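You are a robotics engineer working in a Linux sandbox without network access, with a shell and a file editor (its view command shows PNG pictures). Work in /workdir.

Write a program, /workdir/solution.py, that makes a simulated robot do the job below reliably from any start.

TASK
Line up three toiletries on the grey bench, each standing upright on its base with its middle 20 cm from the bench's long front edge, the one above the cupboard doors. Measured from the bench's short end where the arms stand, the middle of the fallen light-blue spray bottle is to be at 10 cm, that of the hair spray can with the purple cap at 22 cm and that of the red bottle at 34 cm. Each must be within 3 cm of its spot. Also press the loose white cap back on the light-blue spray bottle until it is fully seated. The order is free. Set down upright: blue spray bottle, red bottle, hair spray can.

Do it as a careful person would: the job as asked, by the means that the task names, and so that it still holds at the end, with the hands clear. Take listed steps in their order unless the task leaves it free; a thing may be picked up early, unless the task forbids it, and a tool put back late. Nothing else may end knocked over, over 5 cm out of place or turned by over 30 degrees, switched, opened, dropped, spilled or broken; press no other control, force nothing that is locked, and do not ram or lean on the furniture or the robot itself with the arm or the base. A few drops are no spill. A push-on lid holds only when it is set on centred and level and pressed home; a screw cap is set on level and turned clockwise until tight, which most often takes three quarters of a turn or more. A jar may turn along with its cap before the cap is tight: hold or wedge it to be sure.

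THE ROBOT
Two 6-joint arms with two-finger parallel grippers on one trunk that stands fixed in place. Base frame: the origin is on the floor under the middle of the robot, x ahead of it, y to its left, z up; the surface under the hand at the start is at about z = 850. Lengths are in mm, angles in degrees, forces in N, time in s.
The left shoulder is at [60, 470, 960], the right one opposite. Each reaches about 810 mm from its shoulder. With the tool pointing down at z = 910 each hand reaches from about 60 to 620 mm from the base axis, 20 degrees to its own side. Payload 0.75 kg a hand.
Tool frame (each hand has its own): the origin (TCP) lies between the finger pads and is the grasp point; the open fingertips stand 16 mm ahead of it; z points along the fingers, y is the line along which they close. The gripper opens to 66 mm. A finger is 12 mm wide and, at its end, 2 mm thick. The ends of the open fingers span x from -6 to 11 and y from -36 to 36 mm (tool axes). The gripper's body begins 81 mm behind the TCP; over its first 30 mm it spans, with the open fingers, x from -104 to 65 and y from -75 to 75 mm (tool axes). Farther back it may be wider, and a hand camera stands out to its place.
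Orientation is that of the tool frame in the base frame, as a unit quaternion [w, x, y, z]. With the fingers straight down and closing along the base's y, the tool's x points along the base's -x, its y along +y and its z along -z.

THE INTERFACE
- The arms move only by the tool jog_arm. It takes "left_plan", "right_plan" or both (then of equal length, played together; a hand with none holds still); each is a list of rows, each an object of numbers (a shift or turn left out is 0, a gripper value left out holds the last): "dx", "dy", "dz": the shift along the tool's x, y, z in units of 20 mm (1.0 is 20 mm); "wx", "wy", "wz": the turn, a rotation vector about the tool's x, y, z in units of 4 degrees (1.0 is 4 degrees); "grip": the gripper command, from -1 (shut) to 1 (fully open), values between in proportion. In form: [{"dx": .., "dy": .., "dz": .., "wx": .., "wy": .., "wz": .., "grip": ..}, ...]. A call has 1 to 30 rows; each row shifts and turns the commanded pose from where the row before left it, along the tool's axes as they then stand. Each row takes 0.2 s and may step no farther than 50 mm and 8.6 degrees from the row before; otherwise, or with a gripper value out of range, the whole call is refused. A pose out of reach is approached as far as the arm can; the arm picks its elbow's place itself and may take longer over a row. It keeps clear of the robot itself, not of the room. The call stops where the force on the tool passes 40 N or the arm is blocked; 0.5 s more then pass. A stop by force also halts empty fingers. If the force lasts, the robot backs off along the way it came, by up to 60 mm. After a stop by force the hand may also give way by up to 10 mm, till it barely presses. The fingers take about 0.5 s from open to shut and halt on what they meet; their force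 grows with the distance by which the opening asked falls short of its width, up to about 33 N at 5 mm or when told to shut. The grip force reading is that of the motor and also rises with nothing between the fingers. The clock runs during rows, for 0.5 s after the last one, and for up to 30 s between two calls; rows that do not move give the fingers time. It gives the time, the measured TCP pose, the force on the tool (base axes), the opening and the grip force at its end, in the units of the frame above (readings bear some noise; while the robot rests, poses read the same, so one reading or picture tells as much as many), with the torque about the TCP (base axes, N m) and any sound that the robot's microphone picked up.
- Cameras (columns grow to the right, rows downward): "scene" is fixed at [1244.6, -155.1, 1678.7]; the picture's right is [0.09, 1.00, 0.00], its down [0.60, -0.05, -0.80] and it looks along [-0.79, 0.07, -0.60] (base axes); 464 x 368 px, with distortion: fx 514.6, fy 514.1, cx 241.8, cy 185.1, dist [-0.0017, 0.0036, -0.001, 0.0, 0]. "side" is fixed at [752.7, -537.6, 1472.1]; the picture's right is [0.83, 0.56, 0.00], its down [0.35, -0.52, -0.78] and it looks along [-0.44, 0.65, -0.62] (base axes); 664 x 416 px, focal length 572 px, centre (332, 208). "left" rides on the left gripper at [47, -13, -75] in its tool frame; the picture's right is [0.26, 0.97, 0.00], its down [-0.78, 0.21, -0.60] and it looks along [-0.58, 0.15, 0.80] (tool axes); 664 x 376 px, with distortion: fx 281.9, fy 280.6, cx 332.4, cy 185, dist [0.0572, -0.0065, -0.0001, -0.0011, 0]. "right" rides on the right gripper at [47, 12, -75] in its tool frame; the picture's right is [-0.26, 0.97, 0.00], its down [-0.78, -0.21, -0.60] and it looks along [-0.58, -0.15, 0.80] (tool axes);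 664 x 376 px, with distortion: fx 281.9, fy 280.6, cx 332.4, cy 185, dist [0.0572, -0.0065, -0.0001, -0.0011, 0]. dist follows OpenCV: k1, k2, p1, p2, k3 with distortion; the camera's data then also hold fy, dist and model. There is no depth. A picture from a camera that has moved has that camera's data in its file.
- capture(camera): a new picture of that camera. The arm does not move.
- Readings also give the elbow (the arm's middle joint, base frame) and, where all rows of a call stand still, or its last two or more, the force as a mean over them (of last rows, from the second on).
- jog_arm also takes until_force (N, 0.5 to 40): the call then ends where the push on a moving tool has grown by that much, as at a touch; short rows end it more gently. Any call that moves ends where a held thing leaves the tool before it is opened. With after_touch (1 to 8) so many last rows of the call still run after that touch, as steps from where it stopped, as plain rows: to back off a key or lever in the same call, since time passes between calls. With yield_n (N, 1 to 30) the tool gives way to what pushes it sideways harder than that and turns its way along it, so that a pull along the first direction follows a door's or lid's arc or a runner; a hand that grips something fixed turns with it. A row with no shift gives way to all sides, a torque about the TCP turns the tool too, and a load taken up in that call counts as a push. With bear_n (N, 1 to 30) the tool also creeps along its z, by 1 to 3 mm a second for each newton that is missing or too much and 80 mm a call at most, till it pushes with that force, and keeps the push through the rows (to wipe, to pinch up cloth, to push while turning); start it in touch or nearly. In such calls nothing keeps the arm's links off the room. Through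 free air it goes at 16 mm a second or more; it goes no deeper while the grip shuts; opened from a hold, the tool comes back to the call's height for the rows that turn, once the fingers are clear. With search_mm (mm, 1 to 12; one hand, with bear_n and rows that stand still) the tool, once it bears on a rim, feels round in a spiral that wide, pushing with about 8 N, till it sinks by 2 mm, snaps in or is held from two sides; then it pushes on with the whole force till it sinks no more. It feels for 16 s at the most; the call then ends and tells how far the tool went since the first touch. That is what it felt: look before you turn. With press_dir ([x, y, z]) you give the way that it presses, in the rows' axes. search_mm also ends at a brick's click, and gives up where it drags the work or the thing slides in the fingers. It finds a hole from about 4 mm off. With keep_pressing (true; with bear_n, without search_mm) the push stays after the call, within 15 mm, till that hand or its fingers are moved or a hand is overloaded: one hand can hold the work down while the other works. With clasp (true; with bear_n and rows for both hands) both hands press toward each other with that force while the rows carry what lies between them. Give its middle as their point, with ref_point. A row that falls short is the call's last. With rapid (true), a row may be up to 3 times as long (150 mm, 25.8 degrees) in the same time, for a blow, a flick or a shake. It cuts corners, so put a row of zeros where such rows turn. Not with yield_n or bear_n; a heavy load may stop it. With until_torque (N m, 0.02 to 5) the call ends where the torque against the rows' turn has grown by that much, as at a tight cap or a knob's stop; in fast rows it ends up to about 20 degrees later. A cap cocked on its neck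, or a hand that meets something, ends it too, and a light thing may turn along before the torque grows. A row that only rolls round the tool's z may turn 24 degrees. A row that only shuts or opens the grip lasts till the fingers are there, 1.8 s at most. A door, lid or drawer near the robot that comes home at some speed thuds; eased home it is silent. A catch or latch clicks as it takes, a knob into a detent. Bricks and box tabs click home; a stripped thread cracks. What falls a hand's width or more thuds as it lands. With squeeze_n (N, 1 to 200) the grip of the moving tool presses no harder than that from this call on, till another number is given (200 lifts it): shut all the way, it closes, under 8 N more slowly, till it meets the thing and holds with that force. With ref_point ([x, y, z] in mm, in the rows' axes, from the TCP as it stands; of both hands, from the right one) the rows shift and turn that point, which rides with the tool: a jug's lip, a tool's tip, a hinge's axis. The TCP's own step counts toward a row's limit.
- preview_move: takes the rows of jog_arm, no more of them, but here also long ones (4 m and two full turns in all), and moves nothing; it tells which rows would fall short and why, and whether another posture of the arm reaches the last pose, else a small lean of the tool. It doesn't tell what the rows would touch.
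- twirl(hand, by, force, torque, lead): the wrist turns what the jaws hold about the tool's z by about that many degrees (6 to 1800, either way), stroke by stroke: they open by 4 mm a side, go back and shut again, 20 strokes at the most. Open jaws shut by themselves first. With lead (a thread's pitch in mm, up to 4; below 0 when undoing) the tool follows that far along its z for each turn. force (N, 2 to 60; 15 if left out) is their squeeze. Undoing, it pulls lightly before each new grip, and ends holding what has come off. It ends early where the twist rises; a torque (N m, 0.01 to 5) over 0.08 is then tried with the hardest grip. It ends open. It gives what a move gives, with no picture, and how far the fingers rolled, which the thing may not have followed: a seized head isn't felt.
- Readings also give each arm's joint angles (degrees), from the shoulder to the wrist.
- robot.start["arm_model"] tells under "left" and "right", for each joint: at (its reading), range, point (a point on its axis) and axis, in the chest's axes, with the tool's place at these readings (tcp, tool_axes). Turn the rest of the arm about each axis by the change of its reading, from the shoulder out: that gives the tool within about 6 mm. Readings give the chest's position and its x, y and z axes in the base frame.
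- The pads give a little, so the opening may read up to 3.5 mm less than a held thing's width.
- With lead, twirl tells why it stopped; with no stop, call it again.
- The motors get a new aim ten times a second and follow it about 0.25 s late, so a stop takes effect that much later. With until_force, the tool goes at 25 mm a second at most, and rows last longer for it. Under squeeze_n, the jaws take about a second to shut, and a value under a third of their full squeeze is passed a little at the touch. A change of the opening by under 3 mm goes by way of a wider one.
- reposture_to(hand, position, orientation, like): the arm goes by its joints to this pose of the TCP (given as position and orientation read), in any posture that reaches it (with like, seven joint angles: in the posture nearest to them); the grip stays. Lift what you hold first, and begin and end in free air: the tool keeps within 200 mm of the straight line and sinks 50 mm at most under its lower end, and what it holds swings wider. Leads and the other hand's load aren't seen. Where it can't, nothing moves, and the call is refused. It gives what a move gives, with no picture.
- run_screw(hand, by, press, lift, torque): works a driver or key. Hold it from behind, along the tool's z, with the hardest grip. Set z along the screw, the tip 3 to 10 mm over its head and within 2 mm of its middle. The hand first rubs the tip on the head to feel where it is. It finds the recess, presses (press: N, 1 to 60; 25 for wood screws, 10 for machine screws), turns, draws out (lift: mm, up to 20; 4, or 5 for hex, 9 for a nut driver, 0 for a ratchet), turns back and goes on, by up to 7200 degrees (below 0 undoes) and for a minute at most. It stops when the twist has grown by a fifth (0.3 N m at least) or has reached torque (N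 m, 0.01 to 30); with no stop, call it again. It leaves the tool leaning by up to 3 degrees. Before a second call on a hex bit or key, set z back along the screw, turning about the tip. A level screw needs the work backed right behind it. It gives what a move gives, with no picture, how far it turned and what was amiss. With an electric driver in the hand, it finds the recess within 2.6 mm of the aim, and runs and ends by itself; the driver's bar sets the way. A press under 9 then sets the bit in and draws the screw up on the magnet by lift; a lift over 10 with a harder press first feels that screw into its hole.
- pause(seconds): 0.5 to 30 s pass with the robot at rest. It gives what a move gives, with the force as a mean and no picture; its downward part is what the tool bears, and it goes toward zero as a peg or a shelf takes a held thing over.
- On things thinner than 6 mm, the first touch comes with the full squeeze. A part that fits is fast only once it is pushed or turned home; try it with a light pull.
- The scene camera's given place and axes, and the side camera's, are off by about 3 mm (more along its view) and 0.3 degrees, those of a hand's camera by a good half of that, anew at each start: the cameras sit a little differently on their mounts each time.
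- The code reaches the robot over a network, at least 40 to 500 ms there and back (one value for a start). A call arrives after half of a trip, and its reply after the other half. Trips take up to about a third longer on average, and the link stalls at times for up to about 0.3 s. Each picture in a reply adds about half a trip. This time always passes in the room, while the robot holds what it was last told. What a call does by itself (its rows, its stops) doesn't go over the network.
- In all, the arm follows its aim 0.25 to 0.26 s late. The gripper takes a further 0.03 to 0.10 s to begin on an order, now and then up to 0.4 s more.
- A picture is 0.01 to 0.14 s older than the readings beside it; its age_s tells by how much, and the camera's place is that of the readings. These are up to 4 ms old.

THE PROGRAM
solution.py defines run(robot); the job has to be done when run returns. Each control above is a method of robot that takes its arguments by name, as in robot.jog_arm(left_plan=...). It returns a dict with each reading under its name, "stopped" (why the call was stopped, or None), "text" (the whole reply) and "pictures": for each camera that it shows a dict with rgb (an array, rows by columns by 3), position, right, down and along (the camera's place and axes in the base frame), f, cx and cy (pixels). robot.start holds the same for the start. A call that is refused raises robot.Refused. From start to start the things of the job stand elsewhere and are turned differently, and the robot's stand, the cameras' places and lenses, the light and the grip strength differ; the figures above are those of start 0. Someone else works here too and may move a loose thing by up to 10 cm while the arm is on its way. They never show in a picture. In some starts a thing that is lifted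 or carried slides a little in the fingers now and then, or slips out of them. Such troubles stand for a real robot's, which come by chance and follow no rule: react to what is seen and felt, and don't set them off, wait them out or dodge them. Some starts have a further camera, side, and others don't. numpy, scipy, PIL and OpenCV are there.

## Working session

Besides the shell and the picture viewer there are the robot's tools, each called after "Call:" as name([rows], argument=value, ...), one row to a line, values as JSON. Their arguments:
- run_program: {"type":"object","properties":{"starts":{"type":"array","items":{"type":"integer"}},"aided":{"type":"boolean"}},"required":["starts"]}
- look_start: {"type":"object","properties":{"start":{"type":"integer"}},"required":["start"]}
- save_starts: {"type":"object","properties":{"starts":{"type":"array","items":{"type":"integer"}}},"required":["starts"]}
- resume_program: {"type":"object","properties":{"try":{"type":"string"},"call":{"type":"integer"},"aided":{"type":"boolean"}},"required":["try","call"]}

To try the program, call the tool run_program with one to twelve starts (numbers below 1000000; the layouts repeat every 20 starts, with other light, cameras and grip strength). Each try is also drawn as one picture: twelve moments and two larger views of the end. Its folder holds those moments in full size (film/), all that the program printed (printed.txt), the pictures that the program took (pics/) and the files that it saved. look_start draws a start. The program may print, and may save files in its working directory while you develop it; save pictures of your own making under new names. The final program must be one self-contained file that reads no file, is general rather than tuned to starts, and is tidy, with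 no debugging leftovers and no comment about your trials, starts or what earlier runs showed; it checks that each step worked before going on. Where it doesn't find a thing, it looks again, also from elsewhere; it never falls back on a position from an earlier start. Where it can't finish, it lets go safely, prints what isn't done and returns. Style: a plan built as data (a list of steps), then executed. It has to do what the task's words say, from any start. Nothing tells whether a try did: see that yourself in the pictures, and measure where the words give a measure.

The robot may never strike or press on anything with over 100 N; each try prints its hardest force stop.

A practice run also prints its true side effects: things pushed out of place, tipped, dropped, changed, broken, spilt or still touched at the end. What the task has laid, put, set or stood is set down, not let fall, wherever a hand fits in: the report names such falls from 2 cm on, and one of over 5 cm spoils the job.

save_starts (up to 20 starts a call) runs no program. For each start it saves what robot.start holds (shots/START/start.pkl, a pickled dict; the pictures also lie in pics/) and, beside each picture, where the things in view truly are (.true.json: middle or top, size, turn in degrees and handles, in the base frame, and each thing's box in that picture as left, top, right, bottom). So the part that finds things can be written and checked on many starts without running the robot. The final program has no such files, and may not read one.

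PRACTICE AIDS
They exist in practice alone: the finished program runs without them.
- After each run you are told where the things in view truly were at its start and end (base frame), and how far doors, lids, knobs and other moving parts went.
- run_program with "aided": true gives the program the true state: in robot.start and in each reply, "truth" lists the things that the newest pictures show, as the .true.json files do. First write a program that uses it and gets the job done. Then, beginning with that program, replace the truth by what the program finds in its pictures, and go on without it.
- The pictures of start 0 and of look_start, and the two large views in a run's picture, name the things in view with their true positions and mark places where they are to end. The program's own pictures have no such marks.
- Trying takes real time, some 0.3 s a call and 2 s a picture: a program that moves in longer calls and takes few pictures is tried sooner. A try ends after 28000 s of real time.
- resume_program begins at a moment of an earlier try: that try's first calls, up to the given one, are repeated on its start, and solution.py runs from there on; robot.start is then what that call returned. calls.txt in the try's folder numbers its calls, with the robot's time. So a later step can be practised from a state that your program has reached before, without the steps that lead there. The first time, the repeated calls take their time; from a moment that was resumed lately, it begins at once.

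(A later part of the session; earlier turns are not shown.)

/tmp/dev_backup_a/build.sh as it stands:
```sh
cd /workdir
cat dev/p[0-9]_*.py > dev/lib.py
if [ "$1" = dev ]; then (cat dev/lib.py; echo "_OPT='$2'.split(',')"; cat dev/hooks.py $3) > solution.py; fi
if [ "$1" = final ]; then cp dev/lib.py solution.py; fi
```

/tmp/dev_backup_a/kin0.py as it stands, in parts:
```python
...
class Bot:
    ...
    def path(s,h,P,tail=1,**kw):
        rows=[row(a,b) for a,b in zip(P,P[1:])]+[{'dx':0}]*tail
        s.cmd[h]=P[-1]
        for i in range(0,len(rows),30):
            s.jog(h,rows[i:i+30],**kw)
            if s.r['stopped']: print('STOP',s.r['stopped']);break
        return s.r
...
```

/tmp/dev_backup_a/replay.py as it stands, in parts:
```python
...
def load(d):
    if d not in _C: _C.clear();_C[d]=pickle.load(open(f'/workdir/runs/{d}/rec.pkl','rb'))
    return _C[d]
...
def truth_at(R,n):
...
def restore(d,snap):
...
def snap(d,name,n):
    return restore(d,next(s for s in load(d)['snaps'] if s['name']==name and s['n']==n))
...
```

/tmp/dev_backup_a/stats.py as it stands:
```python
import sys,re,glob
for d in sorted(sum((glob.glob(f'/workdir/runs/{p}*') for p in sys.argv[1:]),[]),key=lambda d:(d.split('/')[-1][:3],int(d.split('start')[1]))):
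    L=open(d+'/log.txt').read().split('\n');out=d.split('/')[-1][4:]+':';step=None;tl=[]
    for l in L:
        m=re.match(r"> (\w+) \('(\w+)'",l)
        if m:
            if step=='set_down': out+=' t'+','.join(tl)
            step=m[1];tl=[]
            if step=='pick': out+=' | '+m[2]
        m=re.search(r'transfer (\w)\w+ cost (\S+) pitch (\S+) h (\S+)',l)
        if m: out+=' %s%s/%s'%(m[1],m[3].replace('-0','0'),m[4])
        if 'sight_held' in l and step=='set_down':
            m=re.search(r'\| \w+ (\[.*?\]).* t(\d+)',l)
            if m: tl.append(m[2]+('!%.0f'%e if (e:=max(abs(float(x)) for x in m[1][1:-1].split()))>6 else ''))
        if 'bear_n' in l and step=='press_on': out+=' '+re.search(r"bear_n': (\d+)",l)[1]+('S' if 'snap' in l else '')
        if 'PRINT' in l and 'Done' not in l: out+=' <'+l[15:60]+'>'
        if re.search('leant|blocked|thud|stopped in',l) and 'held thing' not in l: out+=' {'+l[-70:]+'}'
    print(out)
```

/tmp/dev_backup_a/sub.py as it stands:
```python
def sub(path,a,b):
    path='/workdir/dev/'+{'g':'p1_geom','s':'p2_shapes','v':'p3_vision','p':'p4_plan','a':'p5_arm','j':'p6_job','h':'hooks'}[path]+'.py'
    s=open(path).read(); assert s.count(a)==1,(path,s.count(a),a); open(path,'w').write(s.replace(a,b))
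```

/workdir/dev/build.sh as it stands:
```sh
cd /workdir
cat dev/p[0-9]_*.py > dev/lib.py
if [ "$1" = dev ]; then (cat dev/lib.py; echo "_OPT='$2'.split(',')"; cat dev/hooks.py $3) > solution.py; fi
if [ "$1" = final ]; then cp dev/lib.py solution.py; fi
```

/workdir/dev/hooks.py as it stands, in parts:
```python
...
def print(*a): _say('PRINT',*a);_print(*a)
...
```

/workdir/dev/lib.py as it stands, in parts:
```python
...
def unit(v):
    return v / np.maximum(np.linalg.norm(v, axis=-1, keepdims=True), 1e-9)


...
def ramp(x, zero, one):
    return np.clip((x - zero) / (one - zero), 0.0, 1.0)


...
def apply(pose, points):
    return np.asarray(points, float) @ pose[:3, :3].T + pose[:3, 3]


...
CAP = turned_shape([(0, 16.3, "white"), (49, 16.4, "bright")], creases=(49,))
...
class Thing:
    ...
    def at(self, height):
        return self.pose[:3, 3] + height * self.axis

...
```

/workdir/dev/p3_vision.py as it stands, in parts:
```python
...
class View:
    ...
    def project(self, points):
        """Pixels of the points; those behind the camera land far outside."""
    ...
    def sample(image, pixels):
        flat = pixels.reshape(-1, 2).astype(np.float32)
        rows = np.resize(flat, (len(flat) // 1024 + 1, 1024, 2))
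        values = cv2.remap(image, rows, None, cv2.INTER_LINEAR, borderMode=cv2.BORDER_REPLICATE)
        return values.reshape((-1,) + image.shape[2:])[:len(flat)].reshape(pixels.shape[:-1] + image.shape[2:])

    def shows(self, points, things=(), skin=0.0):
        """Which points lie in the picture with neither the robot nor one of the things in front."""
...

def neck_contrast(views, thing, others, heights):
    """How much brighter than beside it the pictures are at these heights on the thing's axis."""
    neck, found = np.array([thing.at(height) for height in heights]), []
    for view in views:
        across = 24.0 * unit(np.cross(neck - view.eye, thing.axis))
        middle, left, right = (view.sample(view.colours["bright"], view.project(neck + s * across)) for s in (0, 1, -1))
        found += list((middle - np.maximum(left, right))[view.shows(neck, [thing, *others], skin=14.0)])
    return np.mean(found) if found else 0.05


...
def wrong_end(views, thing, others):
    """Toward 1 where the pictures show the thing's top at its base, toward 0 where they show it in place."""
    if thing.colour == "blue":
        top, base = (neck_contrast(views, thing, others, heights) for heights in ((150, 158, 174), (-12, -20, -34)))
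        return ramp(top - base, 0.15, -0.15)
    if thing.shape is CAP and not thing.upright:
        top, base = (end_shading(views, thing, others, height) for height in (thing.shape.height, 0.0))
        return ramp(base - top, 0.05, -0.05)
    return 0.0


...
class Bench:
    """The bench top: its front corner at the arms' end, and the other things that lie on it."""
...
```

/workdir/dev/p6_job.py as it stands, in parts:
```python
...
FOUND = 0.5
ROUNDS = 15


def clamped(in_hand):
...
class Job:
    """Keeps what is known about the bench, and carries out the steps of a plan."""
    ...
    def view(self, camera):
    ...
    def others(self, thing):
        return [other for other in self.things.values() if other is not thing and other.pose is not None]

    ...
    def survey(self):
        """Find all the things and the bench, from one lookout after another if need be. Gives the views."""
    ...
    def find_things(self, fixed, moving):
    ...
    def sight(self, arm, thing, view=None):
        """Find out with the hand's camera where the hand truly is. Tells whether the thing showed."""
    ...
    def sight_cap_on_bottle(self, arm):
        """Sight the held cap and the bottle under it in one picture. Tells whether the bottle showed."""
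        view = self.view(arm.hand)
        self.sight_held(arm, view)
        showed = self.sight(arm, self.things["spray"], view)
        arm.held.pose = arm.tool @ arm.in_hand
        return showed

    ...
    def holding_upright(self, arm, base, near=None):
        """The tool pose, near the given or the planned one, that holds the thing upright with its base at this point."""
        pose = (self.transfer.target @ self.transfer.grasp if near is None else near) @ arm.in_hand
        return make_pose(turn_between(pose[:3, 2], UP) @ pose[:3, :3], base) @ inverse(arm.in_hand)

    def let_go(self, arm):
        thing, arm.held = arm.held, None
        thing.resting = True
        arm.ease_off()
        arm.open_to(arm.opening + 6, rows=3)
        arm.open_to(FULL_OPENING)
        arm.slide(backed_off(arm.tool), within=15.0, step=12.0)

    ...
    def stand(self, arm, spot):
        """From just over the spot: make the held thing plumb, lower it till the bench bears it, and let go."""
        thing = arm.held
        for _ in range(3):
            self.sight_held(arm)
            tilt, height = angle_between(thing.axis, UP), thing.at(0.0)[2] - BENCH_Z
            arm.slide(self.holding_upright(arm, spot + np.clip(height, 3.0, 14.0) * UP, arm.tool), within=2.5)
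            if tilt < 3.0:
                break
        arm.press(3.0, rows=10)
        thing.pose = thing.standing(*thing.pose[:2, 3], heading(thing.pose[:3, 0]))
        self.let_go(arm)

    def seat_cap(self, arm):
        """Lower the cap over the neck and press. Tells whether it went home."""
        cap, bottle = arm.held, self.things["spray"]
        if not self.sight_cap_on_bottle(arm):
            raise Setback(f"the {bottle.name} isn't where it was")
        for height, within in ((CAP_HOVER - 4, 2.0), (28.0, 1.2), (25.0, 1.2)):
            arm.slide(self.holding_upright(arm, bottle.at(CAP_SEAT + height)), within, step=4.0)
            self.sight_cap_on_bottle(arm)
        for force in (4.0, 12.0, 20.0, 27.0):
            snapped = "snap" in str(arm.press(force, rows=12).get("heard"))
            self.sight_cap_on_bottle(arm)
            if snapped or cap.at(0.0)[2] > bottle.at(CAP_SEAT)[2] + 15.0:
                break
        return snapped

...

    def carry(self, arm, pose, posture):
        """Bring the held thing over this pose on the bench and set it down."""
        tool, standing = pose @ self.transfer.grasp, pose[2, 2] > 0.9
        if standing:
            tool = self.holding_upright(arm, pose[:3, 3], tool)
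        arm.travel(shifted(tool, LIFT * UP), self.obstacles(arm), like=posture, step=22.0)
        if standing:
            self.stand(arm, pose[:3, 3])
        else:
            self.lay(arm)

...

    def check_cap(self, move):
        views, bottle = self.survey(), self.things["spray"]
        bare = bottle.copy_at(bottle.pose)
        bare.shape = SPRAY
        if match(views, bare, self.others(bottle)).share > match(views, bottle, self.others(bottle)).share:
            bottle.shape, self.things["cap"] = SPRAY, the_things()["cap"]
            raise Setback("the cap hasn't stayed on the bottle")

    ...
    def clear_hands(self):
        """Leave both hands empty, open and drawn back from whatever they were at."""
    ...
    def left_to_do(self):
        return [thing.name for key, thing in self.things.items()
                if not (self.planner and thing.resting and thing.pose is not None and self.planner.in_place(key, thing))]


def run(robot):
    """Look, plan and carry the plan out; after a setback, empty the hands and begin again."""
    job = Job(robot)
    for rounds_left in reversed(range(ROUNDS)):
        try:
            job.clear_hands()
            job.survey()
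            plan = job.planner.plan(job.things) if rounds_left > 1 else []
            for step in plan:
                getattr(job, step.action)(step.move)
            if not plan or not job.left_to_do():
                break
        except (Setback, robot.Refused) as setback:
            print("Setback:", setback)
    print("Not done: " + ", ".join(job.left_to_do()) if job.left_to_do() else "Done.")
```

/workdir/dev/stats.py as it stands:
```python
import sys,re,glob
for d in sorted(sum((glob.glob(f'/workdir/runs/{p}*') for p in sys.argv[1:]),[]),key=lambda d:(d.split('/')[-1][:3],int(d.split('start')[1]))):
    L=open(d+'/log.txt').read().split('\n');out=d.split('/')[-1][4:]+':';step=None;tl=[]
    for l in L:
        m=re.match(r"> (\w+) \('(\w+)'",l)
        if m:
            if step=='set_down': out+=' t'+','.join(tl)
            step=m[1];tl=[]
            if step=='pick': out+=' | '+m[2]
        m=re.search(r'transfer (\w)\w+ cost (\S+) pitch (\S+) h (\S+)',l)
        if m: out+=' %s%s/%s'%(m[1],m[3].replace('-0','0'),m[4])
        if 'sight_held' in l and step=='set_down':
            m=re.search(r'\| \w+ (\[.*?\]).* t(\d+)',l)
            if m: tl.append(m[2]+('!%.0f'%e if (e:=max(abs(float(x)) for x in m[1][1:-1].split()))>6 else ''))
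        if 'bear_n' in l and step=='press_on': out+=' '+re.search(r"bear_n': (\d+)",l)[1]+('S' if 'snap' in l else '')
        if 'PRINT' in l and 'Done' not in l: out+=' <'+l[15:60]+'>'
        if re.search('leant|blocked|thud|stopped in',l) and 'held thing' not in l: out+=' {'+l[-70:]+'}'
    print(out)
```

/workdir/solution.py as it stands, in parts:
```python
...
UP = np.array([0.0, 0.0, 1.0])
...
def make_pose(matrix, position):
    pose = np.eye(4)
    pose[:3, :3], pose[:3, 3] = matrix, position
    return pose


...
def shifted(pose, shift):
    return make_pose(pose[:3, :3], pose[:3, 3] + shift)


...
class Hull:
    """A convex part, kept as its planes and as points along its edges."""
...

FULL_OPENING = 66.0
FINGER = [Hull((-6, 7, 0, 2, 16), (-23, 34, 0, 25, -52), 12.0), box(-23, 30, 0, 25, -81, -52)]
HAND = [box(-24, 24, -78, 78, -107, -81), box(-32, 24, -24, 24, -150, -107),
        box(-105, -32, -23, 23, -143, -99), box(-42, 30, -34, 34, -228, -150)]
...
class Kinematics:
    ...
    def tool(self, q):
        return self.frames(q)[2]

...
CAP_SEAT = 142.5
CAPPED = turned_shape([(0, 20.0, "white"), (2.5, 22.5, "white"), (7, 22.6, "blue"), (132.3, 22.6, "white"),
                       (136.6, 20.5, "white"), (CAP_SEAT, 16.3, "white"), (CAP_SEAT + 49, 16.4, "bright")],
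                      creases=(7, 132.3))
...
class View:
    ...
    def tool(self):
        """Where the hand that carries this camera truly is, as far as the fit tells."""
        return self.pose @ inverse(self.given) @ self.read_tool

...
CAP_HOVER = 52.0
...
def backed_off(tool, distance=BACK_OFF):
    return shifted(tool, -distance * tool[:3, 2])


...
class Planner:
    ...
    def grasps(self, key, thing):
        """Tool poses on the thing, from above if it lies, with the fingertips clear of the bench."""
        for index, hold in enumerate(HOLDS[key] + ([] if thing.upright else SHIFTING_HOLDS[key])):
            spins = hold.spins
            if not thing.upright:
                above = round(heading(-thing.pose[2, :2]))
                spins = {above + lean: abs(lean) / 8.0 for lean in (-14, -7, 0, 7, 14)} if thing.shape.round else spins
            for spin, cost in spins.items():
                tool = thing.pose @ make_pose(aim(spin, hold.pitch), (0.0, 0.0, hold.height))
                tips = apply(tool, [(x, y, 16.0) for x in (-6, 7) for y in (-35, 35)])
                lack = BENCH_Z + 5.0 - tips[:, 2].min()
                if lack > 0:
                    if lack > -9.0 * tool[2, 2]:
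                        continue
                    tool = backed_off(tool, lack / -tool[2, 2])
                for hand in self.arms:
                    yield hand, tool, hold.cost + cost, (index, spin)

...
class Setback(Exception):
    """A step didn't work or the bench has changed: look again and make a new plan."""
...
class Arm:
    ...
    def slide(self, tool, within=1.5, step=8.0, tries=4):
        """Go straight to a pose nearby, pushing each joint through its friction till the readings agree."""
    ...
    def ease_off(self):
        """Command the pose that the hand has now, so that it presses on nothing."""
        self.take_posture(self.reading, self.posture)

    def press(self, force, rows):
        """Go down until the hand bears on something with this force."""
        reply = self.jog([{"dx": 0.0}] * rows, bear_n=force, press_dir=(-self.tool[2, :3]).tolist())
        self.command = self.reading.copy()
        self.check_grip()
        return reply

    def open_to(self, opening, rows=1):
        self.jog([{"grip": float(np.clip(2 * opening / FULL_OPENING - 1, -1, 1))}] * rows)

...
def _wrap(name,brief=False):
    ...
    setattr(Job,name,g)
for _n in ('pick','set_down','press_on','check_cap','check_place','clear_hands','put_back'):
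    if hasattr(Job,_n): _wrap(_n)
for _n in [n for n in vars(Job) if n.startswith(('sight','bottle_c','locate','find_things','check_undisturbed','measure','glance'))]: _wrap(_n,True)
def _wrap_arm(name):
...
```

```bash
cd /workdir; export OMP_NUM_THREADS=1; cat > dev/t_inv2.py <<'E'
import sys,glob;sys.path.insert(0,'/workdir/dev')
from replay import *
from multiprocessing import Pool
def one(d):
    R=load(d);out=[]
    S=[s for s in R['snaps'] if s['name']=='find_things' and 'cap' in s['things']]
    for s in (S if d[:3] in('012','013') else S[:1]+S[-1:])[:5]:
        T=truth_at(R,s['n']+4).get('cap')
        if T['tilt'] and 20<T['tilt']<160: continue
        job,_=restore(d,s);job.bench=Bench((270,80),0)
        V=[job.view(c) for c in job.fixed],[job.view(h) for h in job.arms]
        job.find_things(*V);V=V[0]+V[1];cap=job.things['cap']
        if cap.pose is None: out.append(f'{d} tilt{T["tilt"]} none');continue
        o=job.others(cap);l=f"{d} {s['n']} tilt{T['tilt']} e{np.linalg.norm(cap.middle-T['c']):.0f}"
        around = np.radians(np.arange(0, 360, 20))
        disc,ring = (apply(cap.pose, [(r * math.cos(a), r * math.sin(a), 49.) for r in rs for a in around]) for rs in((5.,11.),(26.,34.)))
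        for v in V:
            if not v.shows(disc,o).all(): l+=' -';continue
            a,b=(v.sample(v.rgb,v.project(p)).mean(axis=1) for p in (disc,ring))
            l+=' %.2f/%.2f'%(np.median(a)/np.median(b),a.std()/a.mean())
        out.append(l)
    return out
if __name__=='__main__':
    ds=sorted(p.split('/')[-1] for a in sys.argv[1:] for p in glob.glob(f'/workdir/runs/{a}*'))
    with Pool(2) as P:
        for o in P.imap(one,ds): print('\n'.join(o),flush=True)
E
timeout 570 python dev/t_inv2.py 013_start12 012_start15 011 009 2>&1 | cut -c1-100
```

```text
009_start0 8 tilt0 e2 1.85/0.01 1.94/0.00 1.64/0.01 1.78/0.00
009_start0 98 tilt0 e2 1.94/0.01 1.86/0.01 1.70/0.01 1.67/0.00
009_start1 8 tilt0 e3 1.95/0.02 1.84/0.01 1.86/0.03 -
009_start1 99 tilt0 e2 1.98/0.02 1.91/0.02 1.75/0.03 1.80/0.03
009_start10 8 tilt0 e3 2.10/0.01 2.05/0.01 1.87/0.03 1.97/0.01
009_start10 135 tilt0 e2 1.95/0.03 1.97/0.03 1.81/0.03 1.80/0.03
009_start3 8 tilt0 e3 1.96/0.01 2.06/0.01 1.78/0.03 1.98/0.01
009_start3 171 tilt0 e3 2.05/0.01 - 1.90/0.03 -
009_start7 8 tilt0 e4 1.85/0.01 1.93/0.01 1.79/0.03 1.96/0.01
009_start7 136 tilt0 e4 1.79/0.01 - 1.93/0.03 -
009_start8 8 tilt0 e4 2.00/0.01 2.04/0.02 1.93/0.03 1.96/0.01
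009_start8 191 tilt0 e3 1.91/0.01 1.96/0.01 - 1.84/0.01
011_start40 6 tilt0 e1 2.05/0.01 1.77/0.03 1.93/0.00
011_start40 92 tilt0 e1 1.88/0.01 1.78/0.01 1.86/0.01
011_start41 6 tilt0 e3 1.91/0.02 1.78/0.03 -
011_start41 310 tilt0 e1 2.10/0.01 1.85/0.01 1.90/0.01
011_start42 6 tilt0 e6 1.87/0.01 1.65/0.01 -
011_start42 153 tilt0 e6 1.89/0.01 1.70/0.01 1.76/0.00
011_start43 6 tilt0 e1 1.77/0.01 1.78/0.02 -
011_start43 119 tilt0 e1 1.69/0.01 1.93/0.02 -
011_start44 6 tilt0 e4 1.78/0.01 1.83/0.01 -
011_start44 154 tilt0 e4 1.75/0.01 1.90/0.02 -
011_start45 6 tilt0 e4 1.95/0.01 2.02/0.01 1.96/0.01
011_start45 115 tilt0 e2 1.88/0.01 - 1.81/0.01
011_start46 6 tilt0 e3 2.00/0.01 1.85/0.01 1.97/0.01
011_start46 129 tilt0 e3 2.19/0.01 1.76/0.01 -
011_start47 6 tilt0 e4 2.05/0.00 1.69/0.02 1.93/0.01
011_start47 94 tilt0 e4 2.15/0.01 1.80/0.03 -
011_start48 6 tilt0 e2 2.04/0.01 1.87/0.01 2.02/0.01
011_start48 117 tilt0 e1 2.11/0.01 1.87/0.01 -
011_start49 6 tilt0 e1 1.93/0.01 1.83/0.00 1.94/0.01
011_start49 122 tilt0 e1 - 1.87/0.01 -
012_start15 8 tilt0 e1 2.25/0.01 1.96/0.01 1.66/0.01 1.86/0.01
012_start15 tilt180 none
012_start15 tilt180 none
012_start15 tilt180 none
013_start12 8 tilt0 e4 2.27/0.01 1.94/0.01 1.79/0.03 1.95/0.01
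013_start12 106 tilt180 e2 0.94/0.09 0.77/0.14 - 0.91/0.11
```

```bash
cd /workdir/dev; export OMP_NUM_THREADS=1; cat sub.py; python - <<'E'
from sub import sub
sub('v','''def neck_contrast(views, thing, others, heights):''','''def axis_contrast(views, thing, others, heights):''')
sub('v','''    neck, found = np.array([thing.at(height) for height in heights]), []
    for view in views:
        across = 24.0 * unit(np.cross(neck - view.eye, thing.axis))
        middle, left, right = (view.sample(view.colours["bright"], view.project(neck + s * across)) for s in (0, 1, -1))
        found += list((middle - np.maximum(left, right))[view.shows(neck, [thing, *others], skin=14.0)])
''','''    points, found = np.array([thing.at(height) for height in heights]), []
    for view in views:
        across = 24.0 * unit(np.cross(points - view.eye, thing.axis))
        middle, *sides = (view.sample(view.colours["bright"], view.project(points + s * across)) for s in (0, 1, -1))
        found += list((middle - np.maximum(*sides))[view.shows(points, [thing, *others], skin=14.0)])
''')
sub('v','''(neck_contrast(views''','''(axis_contrast(views''')
sub('v','''    if thing.shape is CAP and not thing.upright:
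''','''    if thing.shape is CAP and thing.upright:
        return ramp(axis_contrast(views, thing, others, [thing.shape.height]), 0.08, 0.0)
    if thing.shape is CAP:
''')
E
cd ..; bash dev/build.sh; sed -i 's/^        out.append(l)/        out.append(l.split(" e")[0]+" C%.2f sh%.2f"%(axis_contrast(V,cap,o,[49.]),match(V,cap,o).share))/' dev/t_inv2.py; timeout 570 python dev/t_inv2.py 013_start12 011 009 2>&1 | awk '{printf "%s %s %s %s; ", $1,$3,$4,$5}'
```

```text
def sub(path,a,b):
    path='/workdir/dev/'+{'g':'p1_geom','s':'p2_shapes','v':'p3_vision','p':'p4_plan','a':'p5_arm','j':'p6_job','h':'hooks'}[path]+'.py'
    s=open(path).read(); assert s.count(a)==1,(path,s.count(a),a); open(path,'w').write(s.replace(a,b))
009_start0 tilt0 C0.34 sh0.93; 009_start0 tilt0 C0.35 sh0.89; 009_start1 tilt0 C0.35 sh0.90; 009_start1 tilt0 C0.30 sh0.91; 009_start10 tilt0 C0.31 sh0.91; 009_start10 tilt0 C0.30 sh0.95; 009_start3 tilt0 C0.35 sh0.92; 009_start3 tilt0 C0.34 sh0.88; 009_start7 tilt0 C0.27 sh0.92; 009_start7 tilt0 C0.30 sh0.88; 009_start8 tilt0 C0.38 sh0.92; 009_start8 tilt0 C0.32 sh0.90; 011_start40 tilt0 C0.36 sh0.93; 011_start40 tilt0 C0.31 sh0.90; 011_start41 tilt0 C0.35 sh0.88; 011_start41 tilt0 C0.35 sh0.94; 011_start42 tilt0 C0.36 sh0.90; 011_start42 tilt0 C0.37 sh0.89; 011_start43 tilt0 C0.25 sh0.91; 011_start43 tilt0 C0.27 sh0.87; 011_start44 tilt0 C0.38 sh0.93; 011_start44 tilt0 C0.39 sh0.93; 011_start45 tilt0 C0.32 sh0.92; 011_start45 tilt0 C0.20 sh0.86; 011_start46 tilt0 C0.31 sh0.90; 011_start46 tilt0 C0.31 sh0.92; 011_start47 tilt0 C0.31 sh0.92; 011_start47 tilt0 C0.31 sh0.82; 011_start48 tilt0 C0.38 sh0.93; 011_start48 tilt0 C0.39 sh0.91; 011_start49 tilt0 C0.29 sh0.93; 011_start49 tilt0 C0.30 sh0.85; 013_start12 tilt0 C0.32 sh0.94; 013_start12 tilt180 C-0.07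 sh0.43; 
```

```bash
cd /workdir/dev; python - <<'E'
from sub import sub
s=open('p6_job.py').read()
a=s.index('    def seat_cap(self, arm):');b=s.index('    def carry(self')
sub('j',s[a:b],'''    def cap_is_down(self):
        return self.things["cap"].at(0.0)[2] < self.things["spray"].at(CAP_SEAT)[2] + 10.0

    def seat_cap(self, arm):
        """Lower the cap over the neck and press. Tells whether it was heard to snap home."""
        bottle = self.things["spray"]
        if not self.sight_cap_on_bottle(arm):
            raise Setback(f"the {bottle.name} isn't where it was")
        for height, within in ((CAP_HOVER - 4, 2.0), (28.0, 1.2), (25.0, 1.2)):
            arm.slide(self.holding_upright(arm, bottle.at(CAP_SEAT + height)), within, step=4.0)
            self.sight_cap_on_bottle(arm)
        for force in SEATING_FORCES:
            snapped = snaps(arm.press(force, rows=12))
            self.sight_cap_on_bottle(arm)
            if snapped or not self.cap_is_down():
                break
        return snapped

    def push_home(self, arm):
        """Press on the cap's top with the shut fingertips, harder than the grip could pass on."""
        bottle = self.things["spray"]
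        arm.open_to(0.0, rows=3)
        for height, within in ((20.0, 4.0), (7.0, 2.0)):
            self.sight(arm, bottle)
            over = make_pose(arm.tool[:3, :3], bottle.at(bottle.shape.height + height))
            arm.slide(backed_off(over, FINGERTIP), within)
        if not snaps(arm.press(HARDEST_PUSH, rows=15)):
            print("The cap is pressed on, but was not heard to snap.")
        arm.ease_off()
        arm.slide(backed_off(arm.tool, 40.0), within=15.0, step=12.0)
        arm.open_to(FULL_OPENING, rows=3)

''')
s=open('p6_job.py').read()
a=s.index('        for _ in range(3):\n            if self.seat_cap');b=s.index('    def check_cap(self')
sub('j',s[a:b],'''        for _ in range(3):
            snapped = self.seat_cap(arm)
            if snapped or self.cap_is_down():
                break
            arm.slide(shifted(arm.tool, (bottle.at(CAP_SEAT + CAP_HOVER) - arm.held.at(0.0)) * UP), within=6.0)
        else:
            raise Setback("the cap doesn't go down over the neck")
        arm.press(3.0, rows=10)
        bottle.shape = CAPPED
        del self.things["cap"]
        self.let_go(arm)
        if not snapped:
            self.push_home(arm)

''')
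sub('j','''ROUNDS = 15

''','''SEATING_FORCES = (4.0, 12.0, 19.0)
HARDEST_PUSH = 26.0
ROUNDS = 15
PATIENCE = 4


def snaps(reply):
    return "snap" in str(reply.get("heard"))

''')
s=open('p6_job.py').read()
a=s.index('def run(robot):')
sub('j',s[a:],'''def run(robot):
    """Look, plan and carry the plan out; after a setback, empty the hands and begin again."""
    job, setbacks = Job(robot), Counter()
    for rounds_left in reversed(range(ROUNDS)):
        repeats = max(setbacks.values(), default=0)
        if repeats > PATIENCE and not job.arm:
            break
        try:
            job.clear_hands()
            job.survey()
            plan = job.planner.plan(job.things) if rounds_left > 1 and repeats < PATIENCE else []
            for step in plan:
                getattr(job, step.action)(step.move)
            if not plan or not job.left_to_do():
                break
        except (Setback, robot.Refused) as setback:
            print("Setback:", setback)
            setbacks[str(setback)] += 1
    print("Not done: " + ", ".join(job.left_to_do()) if job.left_to_do() else "Done.")
''')
sub('g','''FULL_OPENING = 66.0
FINGER = [Hull((-6, 7, 0, 2, 16),''','''FULL_OPENING = 66.0
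FINGERTIP = 16.0
FINGER = [Hull((-6, 7, 0, 2, FINGERTIP),''')
sub('p','''(x, y, 16.0)''','''(x, y, FINGERTIP)''')
sub('h',"""'clear_hands','put_back')""","""'clear_hands','put_back','push_home')""")
sub('h',"""    if hasattr(Job,_n): _wrap(_n)""","""    if hasattr(Job,_n): _wrap(_n)
if 'weak' in _OPT: SEATING_FORCES=(2.0,)""")
E
cd ..; bash dev/build.sh dev weak; python -c "import ast;ast.parse(open('solution.py').read())"
```

```text
(no output)
```

Call:
run_program(starts=[50,51,52,53,54,55], aided=true)

```text
start 50: the simulator could not run this start; take another

start 51: the program ran to its end; ended at 326 s after 215 calls; force stops 1, the hardest at 40 N; side effects: none; picture: runs/014_start51/film.png
truly, at the start (base frame, mm): face mist bottle middle [421.0, -120.0, 872.0], turned 90.0 degrees; bench front top [1050.0, -48.0, 850.0], turned 90.0 degrees; hair oil bottle middle [488.0, 40.0, 932.0], turned -144.0 degrees; hair spray can middle [380.0, 53.0, 927.0], turned -33.0 degrees; lid middle [380.0, 53.0, 994.0], turned -33.0 degrees; spray cap middle [380.0, -200.0, 874.0], turned 90.0 degrees; bottle cap middle [362.0, -242.0, 865.0], turned 166.0 degrees; hair oil flip lid middle [488.0, 40.0, 1020.0], turned to -0.0 degrees (shut 0.0, open 150.0); hair gel bottle middle [349.0, -294.0, 864.0], turned 166.0 degrees; spray bottle trigger middle [371.0, -454.0, 1075.0], turned to -0.0 degrees (shut 0.0, open 20.0); face mist spray button middle [514.0, -120.0, 872.0], slid to -0.0 (shut 0.0, open 5.0); spray bottle middle [335.0, -460.0, 985.0], turned -170.0 degrees; hand cream bottle middle [627.0, -332.0, 864.0], turned -122.0 degrees; rinsing beaker middle [500.0, -490.0, 900.0], turned 90.0 degrees; lid middle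 [640.0, -480.0, 1051.0], turned -175.0 degrees; bottle cap middle [675.0, -362.0, 865.0], turned -122.0 degrees
truly, at the end (base frame, mm): face mist bottle middle [374.0, -120.0, 931.0], turned 86.0 degrees; hair oil bottle middle [615.0, -122.0, 932.0], turned -165.0 degrees; hair spray can middle [495.0, -123.0, 927.0], turned -20.0 degrees; spray cap middle [374.0, -120.0, 1017.0], turned 131.0 degrees; spray bottle trigger middle [371.0, -454.0, 1075.0], turned to -0.0 degrees (shut 0.0, open 20.0); lid middle [495.0, -123.0, 994.0], turned -20.0 degrees; bottle cap middle [362.0, -242.0, 865.0], turned 166.0 degrees; hair gel bottle middle [349.0, -294.0, 864.0], turned 166.0 degrees; spray bottle middle [335.0, -460.0, 985.0], turned -170.0 degrees; hair oil flip lid middle [615.0, -122.0, 1020.0], turned to -0.0 degrees (shut 0.0, open 150.0); rinsing beaker middle [500.0, -490.0, 900.0], turned 90.0 degrees; lid middle [640.0, -480.0, 1051.0], turned -175.0 degrees
truly, parts that move: hair oil flip lid turns from 0 (shut) to 150 (open) degrees: -0 at the start, -0 to -0 on the way, -0 at the end; spray bottle trigger turns from 0 (shut) to 20 (open) degrees: -0 at the start, -0 to -0 on the way, -0 at the end; face mist spray button slides from 0 (shut) to 5 (open) mm: -0 at the start, -0 to -0 on the way, -0 at the end
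Setback: the hair spray can isn't where it was
Done.

start 52: the program ran to its end; ended at 293 s after 195 calls; force stops 1, the hardest at 40 N; side effects: none; picture: runs/014_start52/film.png
truly, at the start (base frame, mm): face mist bottle middle [421.0, -120.0, 872.0], turned 90.0 degrees; bench front top [1050.0, -48.0, 850.0], turned 90.0 degrees; hair oil bottle middle [558.0, -21.0, 932.0], turned -7.0 degrees; hair spray can middle [348.0, 16.0, 927.0], turned 17.0 degrees; lid middle [348.0, 16.0, 994.0], turned 17.0 degrees; spray bottle trigger middle [371.0, -454.0, 1075.0], turned to -0.0 degrees (shut 0.0, open 20.0); spray cap middle [380.0, -200.0, 874.0], turned 90.0 degrees; bottle cap middle [362.0, -242.0, 865.0], turned 166.0 degrees; hair gel bottle middle [349.0, -294.0, 864.0], turned 166.0 degrees; spray bottle middle [335.0, -460.0, 985.0], turned -170.0 degrees; hair oil flip lid middle [558.0, -21.0, 1020.0], turned to -0.0 degrees (shut 0.0, open 150.0); face mist spray button middle [514.0, -120.0, 872.0], slid to -0.0 (shut 0.0, open 5.0); toothbrush middle [417.0, -593.0, 1218.0], turned 34.0 degrees; toothbrush mug middle [395.0, -605.0, 1170.0], turned -170.0 degrees; rinsing beaker middle [500.0, -490.0, 900.0], turned 90.0 degrees; toothbrush middle [374.0, -619.0, 1218.0], turned -146.0 degrees
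truly, at the end (base frame, mm): face mist bottle middle [371.0, -120.0, 931.0], turned -101.0 degrees; hair oil bottle middle [614.0, -118.0, 932.0], turned -6.0 degrees; hair spray can middle [493.0, -125.0, 927.0], turned 81.0 degrees; spray cap middle [371.0, -120.0, 1017.0], turned 162.0 degrees; spray bottle trigger middle [371.0, -454.0, 1075.0], turned to -0.0 degrees (shut 0.0, open 20.0); lid middle [493.0, -125.0, 994.0], turned 81.0 degrees; bottle cap middle [362.0, -242.0, 865.0], turned 166.0 degrees; hair gel bottle middle [349.0, -294.0, 864.0], turned 166.0 degrees; spray bottle middle [335.0, -460.0, 985.0], turned -170.0 degrees; hair oil flip lid middle [614.0, -118.0, 1020.0], turned to -0.0 degrees (shut 0.0, open 150.0); toothbrush middle [417.0, -593.0, 1218.0], turned 34.0 degrees; toothbrush mug middle [395.0, -605.0, 1170.0], turned -170.0 degrees; toothbrush middle [374.0, -619.0, 1218.0], turned -146.0 degrees; rinsing beaker middle [500.0, -490.0, 900.0], turned 90.0 degrees; lid middle [640.0, -480.0, 1051.0], turned -175.0 degrees
truly, parts that move: spray bottle trigger turns from 0 (shut) to 20 (open) degrees: -0 at the start, -0 to -0 on the way, -0 at the end; hair oil flip lid turns from 0 (shut) to 150 (open) degrees: -0 at the start, -0 to -0 on the way, -0 at the end; face mist spray button slides from 0 (shut) to 5 (open) mm: -0 at the start, -0 to -0 on the way, -0 at the end
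Setback: the blue spray bottle has been moved
Done.

start 53: the program ran to its end; ended at 333 s after 227 calls; force stops 0; side effects: none; picture: runs/014_start53/film.png
truly, at the start (base frame, mm): face mist bottle middle [421.0, -70.0, 872.0], turned 90.0 degrees; bench front top [1050.0, 2.0, 850.0], turned 90.0 degrees; hair oil bottle middle [434.0, -4.0, 932.0], turned 4.0 degrees; hair spray can middle [324.0, 67.0, 927.0], turned -83.0 degrees; lid middle [324.0, 67.0, 994.0], turned -83.0 degrees; hair oil flip lid middle [434.0, -4.0, 1020.0], turned to -0.0 degrees (shut 0.0, open 150.0); spray bottle trigger middle [371.0, -404.0, 1075.0], turned to -0.0 degrees (shut 0.0, open 20.0); spray cap middle [380.0, -150.0, 874.0], turned 90.0 degrees; hair gel bottle middle [349.0, -244.0, 864.0], turned 166.0 degrees; bottle cap middle [362.0, -192.0, 865.0], turned 166.0 degrees; spray bottle middle [335.0, -410.0, 985.0], turned -170.0 degrees; face mist spray button middle [514.0, -70.0, 872.0], slid to -0.0 (shut 0.0, open 5.0); toothbrush middle [417.0, -543.0, 1218.0], turned 34.0 degrees; toothbrush mug middle [395.0, -555.0, 1170.0], turned -170.0 degrees; toothbrush middle [374.0, -569.0, 1218.0], turned -146.0 degrees; rinsing beaker middle [500.0, -440.0, 900.0], turned 90.0 degrees
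truly, at the end (base frame, mm): face mist bottle middle [373.0, -68.0, 931.0], turned 178.0 degrees; hair oil bottle middle [610.0, -67.0, 932.0], turned -92.0 degrees; hair spray can middle [494.0, -73.0, 927.0], turned -40.0 degrees; spray bottle trigger middle [371.0, -404.0, 1075.0], turned to -0.0 degrees (shut 0.0, open 20.0); spray cap middle [373.0, -68.0, 1017.0], turned -156.0 degrees; spray bottle middle [335.0, -410.0, 985.0], turned -170.0 degrees; hair gel bottle middle [349.0, -244.0, 864.0], turned 166.0 degrees; lid middle [494.0, -73.0, 994.0], turned -40.0 degrees; bottle cap middle [362.0, -192.0, 865.0], turned 166.0 degrees; toothbrush middle [417.0, -543.0, 1218.0], turned 34.0 degrees; toothbrush mug middle [395.0, -555.0, 1170.0], turned -170.0 degrees; toothbrush middle [374.0, -569.0, 1218.0], turned -146.0 degrees; hair oil flip lid middle [609.0, -67.0, 1020.0], turned to -0.0 degrees (shut 0.0, open 150.0); rinsing beaker middle [500.0, -440.0, 900.0], turned 90.0 degrees; lid middle [640.0, -430.0, 1051.0], turned -175.0 degrees; sponge middle [350.0, -550.0, 866.0]
truly, parts that move: hair oil flip lid turns from 0 (shut) to 150 (open) degrees: -0 at the start, -0 to -0 on the way, -0 at the end; spray bottle trigger turns from 0 (shut) to 20 (open) degrees: -0 at the start, -0 to -0 on the way, -0 at the end; face mist spray button slides from 0 (shut) to 5 (open) mm: -0 at the start, -0 to -0 on the way, -0 at the end; right bench cupboard door turns from 0 (shut) to 108 (open) degrees: 0 at the start, 0 to 0 on the way, 0 at the end
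Setback: the blue spray bottle isn't where it was
Done.

start 54: the program ran to its end; ended at 292 s after 197 calls; force stops 1, the hardest at 40 N; side effects: none; picture: runs/014_start54/film.png
truly, at the start (base frame, mm): face mist bottle middle [421.0, -70.0, 872.0], turned 90.0 degrees; bench front top [1050.0, 2.0, 850.0], turned 90.0 degrees; hair oil bottle middle [455.0, 88.0, 932.0], turned 52.0 degrees; hair spray can middle [341.0, 7.0, 927.0], turned -75.0 degrees; lid middle [341.0, 7.0, 994.0], turned -75.0 degrees; hair oil flip lid middle [455.0, 88.0, 1020.0], turned to -0.0 degrees (shut 0.0, open 150.0); spray bottle trigger middle [371.0, -404.0, 1075.0], turned to -0.0 degrees (shut 0.0, open 20.0); spray cap middle [380.0, -150.0, 874.0], turned 90.0 degrees; bottle cap middle [362.0, -192.0, 865.0], turned 166.0 degrees; hair gel bottle middle [349.0, -244.0, 864.0], turned 166.0 degrees; spray bottle middle [335.0, -410.0, 985.0], turned -170.0 degrees; face mist spray button middle [514.0, -70.0, 872.0], slid to -0.0 (shut 0.0, open 5.0); rinsing beaker middle [500.0, -440.0, 900.0], turned 90.0 degrees; hand cream bottle middle [627.0, -282.0, 864.0], turned -122.0 degrees; lid middle [640.0, -430.0, 1051.0], turned -175.0 degrees
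truly, at the end (base frame, mm): face mist bottle middle [370.0, -68.0, 931.0], turned 126.0 degrees; hair oil bottle middle [611.0, -73.0, 932.0], turned 114.0 degrees; hair spray can middle [493.0, -76.0, 927.0], turned -79.0 degrees; spray bottle trigger middle [371.0, -404.0, 1075.0], turned to -0.0 degrees (shut 0.0, open 20.0); spray cap middle [370.0, -68.0, 1017.0], turned 102.0 degrees; spray bottle middle [335.0, -410.0, 985.0], turned -170.0 degrees; lid middle [493.0, -76.0, 994.0], turned -79.0 degrees; hair gel bottle middle [349.0, -244.0, 864.0], turned 166.0 degrees; bottle cap middle [362.0, -192.0, 865.0], turned 166.0 degrees; hair oil flip lid middle [612.0, -73.0, 1020.0], turned to -0.0 degrees (shut 0.0, open 150.0); rinsing beaker middle [500.0, -440.0, 900.0], turned 90.0 degrees; lid middle [640.0, -430.0, 1051.0], turned -175.0 degrees; sponge middle [350.0, -550.0, 866.0]; hand cream bottle middle [627.0, -282.0, 864.0], turned -122.0 degrees
truly, parts that move: hair oil flip lid turns from 0 (shut) to 150 (open) degrees: -0 at the start, -0 to -0 on the way, -0 at the end; spray bottle trigger turns from 0 (shut) to 20 (open) degrees: -0 at the start, -0 to -0 on the way, -0 at the end; face mist spray button slides from 0 (shut) to 5 (open) mm: -0 at the start, -0 to -0 on the way, -0 at the end; right bench cupboard door turns from 0 (shut) to 108 (open) degrees: 0 at the start, 0 to 0 on the way, 0 at the end
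Setback: the left arm can't reach its aim
Setback: the left arm can't reach its aim
Done.

start 55: the program ran to its end; ended at 335 s after 186 calls; force stops 4, the hardest at 40 N; side effects: none; picture: runs/014_start55/film.png
truly, at the start (base frame, mm): face mist bottle middle [471.0, -120.0, 872.0], turned 90.0 degrees; bench front top [1100.0, -48.0, 850.0], turned 90.0 degrees; hair oil bottle middle [587.0, 38.0, 932.0], turned -155.0 degrees; hair spray can middle [389.0, 44.0, 927.0], turned -68.0 degrees; lid middle [389.0, 44.0, 994.0], turned -68.0 degrees; hair gel bottle middle [399.0, -294.0, 864.0], turned 166.0 degrees; spray cap middle [430.0, -200.0, 874.0], turned 90.0 degrees; bottle cap middle [412.0, -242.0, 865.0], turned 166.0 degrees; spray bottle middle [385.0, -460.0, 985.0], turned -170.0 degrees; face mist spray button middle [564.0, -120.0, 872.0], slid to -0.0 (shut 0.0, open 5.0); hair oil flip lid middle [587.0, 38.0, 1020.0], turned to -0.0 degrees (shut 0.0, open 150.0); rinsing beaker middle [550.0, -490.0, 900.0], turned 90.0 degrees; hand cream bottle middle [677.0, -332.0, 864.0], turned -122.0 degrees; toothbrush mug middle [445.0, -605.0, 1170.0], turned -170.0 degrees; lid middle [690.0, -480.0, 1051.0], turned -175.0 degrees; mouthwash bottle middle [690.0, -480.0, 956.0], turned -175.0 degrees
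truly, at the end (base frame, mm): face mist bottle middle [419.0, -120.0, 931.0], turned 118.0 degrees; hair oil bottle middle [656.0, -119.0, 932.0], turned -170.0 degrees; hair spray can middle [538.0, -121.0, 927.0], turned -34.0 degrees; spray cap middle [419.0, -120.0, 1017.0], turned 160.0 degrees; lid middle [538.0, -121.0, 994.0], turned -34.0 degrees; bottle cap middle [412.0, -242.0, 865.0], turned 166.0 degrees; hair gel bottle middle [399.0, -294.0, 864.0], turned 166.0 degrees; spray bottle middle [385.0, -460.0, 985.0], turned -170.0 degrees; hair oil flip lid middle [656.0, -119.0, 1020.0], turned to -0.0 degrees (shut 0.0, open 150.0); toothbrush mug middle [445.0, -605.0, 1170.0], turned -170.0 degrees; rinsing beaker middle [550.0, -490.0, 900.0], turned 90.0 degrees
truly, parts that move: face mist spray button slides from 0 (shut) to 5 (open) mm: -0 at the start, -0 to -0 on the way, -0 at the end; hair oil flip lid turns from 0 (shut) to 150 (open) degrees: -0 at the start, -0 to -0 on the way, -0 at the end; spray bottle trigger turns from 0 (shut) to 20 (open) degrees: -0 at the start, -0 to -0 on the way, -0 at the end
Done.
```

```bash
cd /workdir; rmdir runs/014_start50 2>/dev/null; ls -d runs/014*; python dev/stats.py 014_start5[1-5] | cut -c1-330; for s in 51 52 53 54 55; do echo == $s; grep -A14 "> push_home" runs/014_start$s/log.txt | cut -c1-260 | grep -v "^    slide" | head -7; done
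```

```text
runs/014_start51
runs/014_start52
runs/014_start53
runs/014_start54
runs/014_start55
start51: | can r35/86 t1 | red r35/96 t1 | spray r0/94 t1 | can l5/86 <the hair spray can isn't where it was> | can l5/86 t0 | cap r56/33 2 2 3 26S {s are from after the stop); the commanded pose is now the measured one}
start52: | red r35/110 t0 | cap r72/33 t3 | spray r0/94 <the blue spray bottle has been moved> | spray r0/82 t1 | cap r72/33 2 3 26S {s are from after the stop); the commanded pose is now the measured one} | can l20/86 t2
start53: | red r30/153 t3 | cap r72/33 t2 | spray r0/94 <the blue spray bottle isn't where it was> | spray r-15/50 t | spray r0/94 t1 | cap r72/33 2 3 26S | can l20/86 t2
start54: | cap r72/33 t1 | spray r0/94 t6,1 | red l10/96 <the left arm can't reach its aim> <the left arm can't reach its aim> t1 | cap r72/33 2 3 26S {s are from after the stop); the commanded pose is now the measured one} | can l20/86 t2
start55: | red r35/96 {s are from after the stop); the commanded pose is now the measured one} {s are from after the stop); the commanded pose is now the measured one} {s are from after the stop); the commanded pose is now the measured one} t2 | cap r72/33 t0 | spray r0/94 t2 | cap r72/33 2 3 26S {s are from after the stop); the
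== 51
> push_home call 201
  call 202 jog {} pos [381.9 -157.3 1059.8] F [5.4 3.6 -2. ] open 0.0 22.7 
  sight 202 | spray [-0.4 -1. -0.5] err [2.8 -1. -1. -0.5 5.1 3.4] 
  sight 204 | spray [-0.1 0.2 -0.5] err [2.8 -1. -0.9 -0.9 4.5 3.6] 
  call 207 jog {'bear_n': 26.0} pos [378.1 -127.9 1054.4] F [-4. -3.3 -2.7] open 0.0 0.1 heard: snap / stopped in row 13 (right hand): the force on the tool passed its limit at 40 N (the readings are from after the stop); the commanded pose is now the measured
  call 208 rep {} pos [378.1 -128. 1054.4] F [-1.2 -0.6 6.3] open 0.0 0.3 
> check_cap ('cap', None, None, False) call 210
== 52
> push_home call 150
  call 151 jog {} pos [354.2 -127.4 1078.3] F [5.2 5.1 -3.5] open 0.0 23.3 
  sight 151 | spray [-3.4 -0.2 -0.2] err [-2. -0.7 1.2 -1.2 -1. -2.5] 
  sight 153 | spray [-2.4 0.7 -0.3] err [-2. -0.7 1.2 -1.4 -0.7 -2.3] 
  call 156 jog {'bear_n': 26.0} pos [369.6 -119.8 1062.1] F [-4.9 -7.4 -7.8] open 0.0 0.2 heard: snap / stopped in row 15 (right hand): the force on the tool passed its limit at 40 N (the readings are from after the stop); the commanded pose is now the measure
  call 157 rep {} pos [369.3 -119.5 1062.1] F [0. -1. 5.8] open 0.0 0.4 
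> check_cap ('cap', None, None, False) call 159
== 53
> push_home call 183
  call 184 jog {} pos [355.2 -81.3 1076.2] F [0.7 -2.6 -7.4] open 0.0 23.3 
  sight 184 | spray [-1.4 0.2 -0.3] err [0.1 -2.1 -0.2 -1. 6.2 2.1] 
  sight 186 | spray [-1. 0.4 -0.3] err [0. -2. -0.3 -1.3 6.1 1.5] 
  call 189 jog {'bear_n': 26.0} pos [370. -75.1 1056.5] F [7.3 10.9 36.1] open 0.0 23.2 heard: snap
  call 190 rep {} pos [370.2 -75.1 1056.8] F [0. -1. 8.7] open 0.0 23.8 
> check_cap ('cap', None, None, False) call 192
== 54
> push_home call 144
  call 145 jog {} pos [367.9 -88.7 1079.5] F [-2.2 0. -8.9] open 0.0 24.7 
  sight 145 | spray [-0.9 -1.8 0.3] err [0.6 -2. 0.7 -0.1 4.9 -2.5] 
  sight 147 | spray [-1. -1.5 0.3] err [0.7 -1.9 0.7 -0.3 5. -2.7] 
  call 150 jog {'bear_n': 26.0} pos [367.9 -77.2 1060.5] F [-9.1 -10.9 -8.5] open 0.0 0.2 heard: snap / stopped in row 11 (right hand): the force on the tool passed its limit at 40 N (the readings are from after the stop); the commanded pose is now the measure
  call 151 rep {} pos [367.9 -77.2 1060.2] F [-1.1 -1.8 5. ] open 0.0 0.1 
> check_cap ('cap', None, None, False) call 153
== 55
> push_home call 139
  call 140 jog {} pos [403.5 -124.4 1072.9] F [1.1 1.6 -7.2] open 0.0 18.3 
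  sight 140 | spray [0.8 -1.3 -0.2] err [1.6 -1.3 0.3 -2.1 7. 0.8] 
  sight 142 | spray [1.7 -0.9 -0.2] err [1.7 -1.4 0.2 -2.1 7.1 0.8] 
  call 145 jog {'bear_n': 26.0} pos [419.7 -128.5 1059.2] F [-7.3 -9.6 -6.7] open 0.4 0.7 heard: snap / stopped in row 8 (right hand): the force on the tool passed its limit at 40 N (the readings are from after the stop); the commanded pose is now the measured
  call 146 rep {} pos [419.6 -128.4 1059.3] F [-0.7 -0.6 5.3] open 0.0 0.0 
> check_cap ('cap', None, None, False) call 148
```

```bash
cd /workdir; grep -n -B14 -A8 "can't reach" runs/014_start54/log.txt | cut -c1-280; grep -n "stopped in" runs/014_start5*/log.txt | cut -c1-260
```

```text
63-    slide 81 +1 miss [-0.3 0.3 -0.1 1. 0.1 0.5]
64-  sight 81 | red [5.2 -3.1 -0.6] yaw8 err [0.5 2. 3.5 6.1 6.2 1. ] 
65-    slide 83 +1 miss [-0.3 0. 0.1 -0.1 -0.5 0.8]
66-  call 84 jog {} pos [453.4 77.5 946.2] F [2.3 -1.5 -0.4] open 32.6 32.7 
67-    slide 85 +1 miss [0.1 0.4 0.1 1.3 -0.6 -3.7]
68-  sight_held 85 | red [1.8 -1.3 -0.5] ax[-1. 1. 57.]/[0. 1. 57.] t1 yaw-3 err [0.3 2.1 3.5 6. 6.5 1.3] inhand [95.3 4.1 14.3] ax [-56.2 -1.5 -10.9]
69-  transfer left cost 12.1 pitch 10 h 96
70-> set_down ('red', array([611.4, -74.3, 850. ]), None, False) call 88
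71-    travel 89 +1 miss [0.1 0.4 0. -0.1 -1.1 -2.6] 0.1s q [40. 63. 33. 72. 22. -77.]
72-  sight_held 89 | red [1.1 -1.4 -0.8] ax[2. -0. 57.]/[1. -1. 57.] t1 yaw4 err [-2.4 2.2 2.7 9.5 7. 8.9] inhand [102.1 -0.9 5.1] ax [-56.4 -0.7 -10.1]
73-    slide 93 +1 miss [-0.2 0.3 -0.3 1. -1.4 -2.4]
74-  call 94 jog {'bear_n': 3.0} pos [611.1 -91.4 942.9] F [-1.4 0.2 5.9] open 32.6 33.0 left hand out of reach, approached as far as the arm can: row 8 (row 8: joint 2 at its end (1 is at the shoulder); short by 0.0 mm and 0.0 degrees)
75-  call 95 rep {} pos [611. -91.2 943.1] F [12.3 -8.8 -0.6] open 32.6 33.5 
76-    slide 98 +0 miss [0. 0. 0. 28.9 -51.4 -10.8]
77:PRINT Setback: the left arm can't reach its aim
78-> clear_hands call 97
79-    slide 99 +0 miss [0. 0. 0. 19.4 -34.2 -7.3]
80:PRINT Setback: the left arm can't reach its aim
81-> clear_hands call 98
82-  glance 98 | red [2.1 -2.3 -0.5] yaw5 | can [0.7 -0.9 0.4] | spray [0.5 -1.4 -0.4] | cap [1. -1.6 0.2] 
83-    travel 102 +2 miss [0.3 0.3 0.2 -0.8 -1.5 -1.7] 0.5s q [46. -3. 77. 1. 102. -22.]
84-  find_things 107 | red [2.5 -1.4 -0.4] yaw1 | can [0.6 -0.9 0.5] | spray [0.6 -1.4 -0.3] | cap [1. -1.5 0.4] 
85-    errs {'right': array([0.1, -1.7, 1. , 1.8, 5.1, -3. ]), 'left': array([-3.1, -0.6, 2.9, -3. , -3.2, 5.8])} bench (array([271.4, 125.7]), 0.0)
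86-> pick ('cap', None, None, False) call 107
87-    travel 108 +1 miss [-0.2 0.4 -0.1 0.3 -0.1 -4.7] 0.0s q [38. 20. 86. -13. 62. 48.]
88-  check_undisturbed 108 
runs/014_start51/log.txt:177:  call 207 jog {'bear_n': 26.0} pos [378.1 -127.9 1054.4] F [-4. -3.3 -2.7] open 0.0 0.1 heard: snap / stopped in row 13 (right hand): the force on the tool passed its limit at 40 N (the readings are from after the stop); the comma
runs/014_start52/log.txt:134:  call 156 jog {'bear_n': 26.0} pos [369.6 -119.8 1062.1] F [-4.9 -7.4 -7.8] open 0.0 0.2 heard: snap / stopped in row 15 (right hand): the force on the tool passed its limit at 40 N (the readings are from after the stop); the comm
runs/014_start54/log.txt:130:  call 150 jog {'bear_n': 26.0} pos [367.9 -77.2 1060.5] F [-9.1 -10.9 -8.5] open 0.0 0.2 heard: snap / stopped in row 11 (right hand): the force on the tool passed its limit at 40 N (the readings are from after the stop); the comm
runs/014_start55/log.txt:21:  call 24 jog {} pos [595.7 22.9 964.2] F [-14.1 -12.5 -3.2] open 37.8 22.7 stopped in row 3 (right hand): the force on the tool passed its limit at 40 N (the readings are from after the stop); the commanded pose is now the measured
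runs/014_start55/log.txt:22:  call 25 jog {} pos [607.6 0. 971.3] F [-25.3 -23. -3.9] open 34.8 15.4 stopped in row 3 (right hand): the force on the tool passed its limit at 40 N (the readings are from after the stop); the commanded pose is now the measured on
runs/014_start55/log.txt:23:  call 26 jog {} pos [624.2 -27.5 965.6] F [-21.5 -18.2 -5. ] open 34.6 22.6 stopped in row 4 (right hand): the force on the tool passed its limit at 40 N (the readings are from after the stop); the commanded pose is now the measure
runs/014_start55/log.txt:126:  call 145 jog {'bear_n': 26.0} pos [419.7 -128.5 1059.2] F [-7.3 -9.6 -6.7] open 0.4 0.7 heard: snap / stopped in row 8 (right hand): the force on the tool passed its limit at 40 N (the readings are from after the stop); the comma
```

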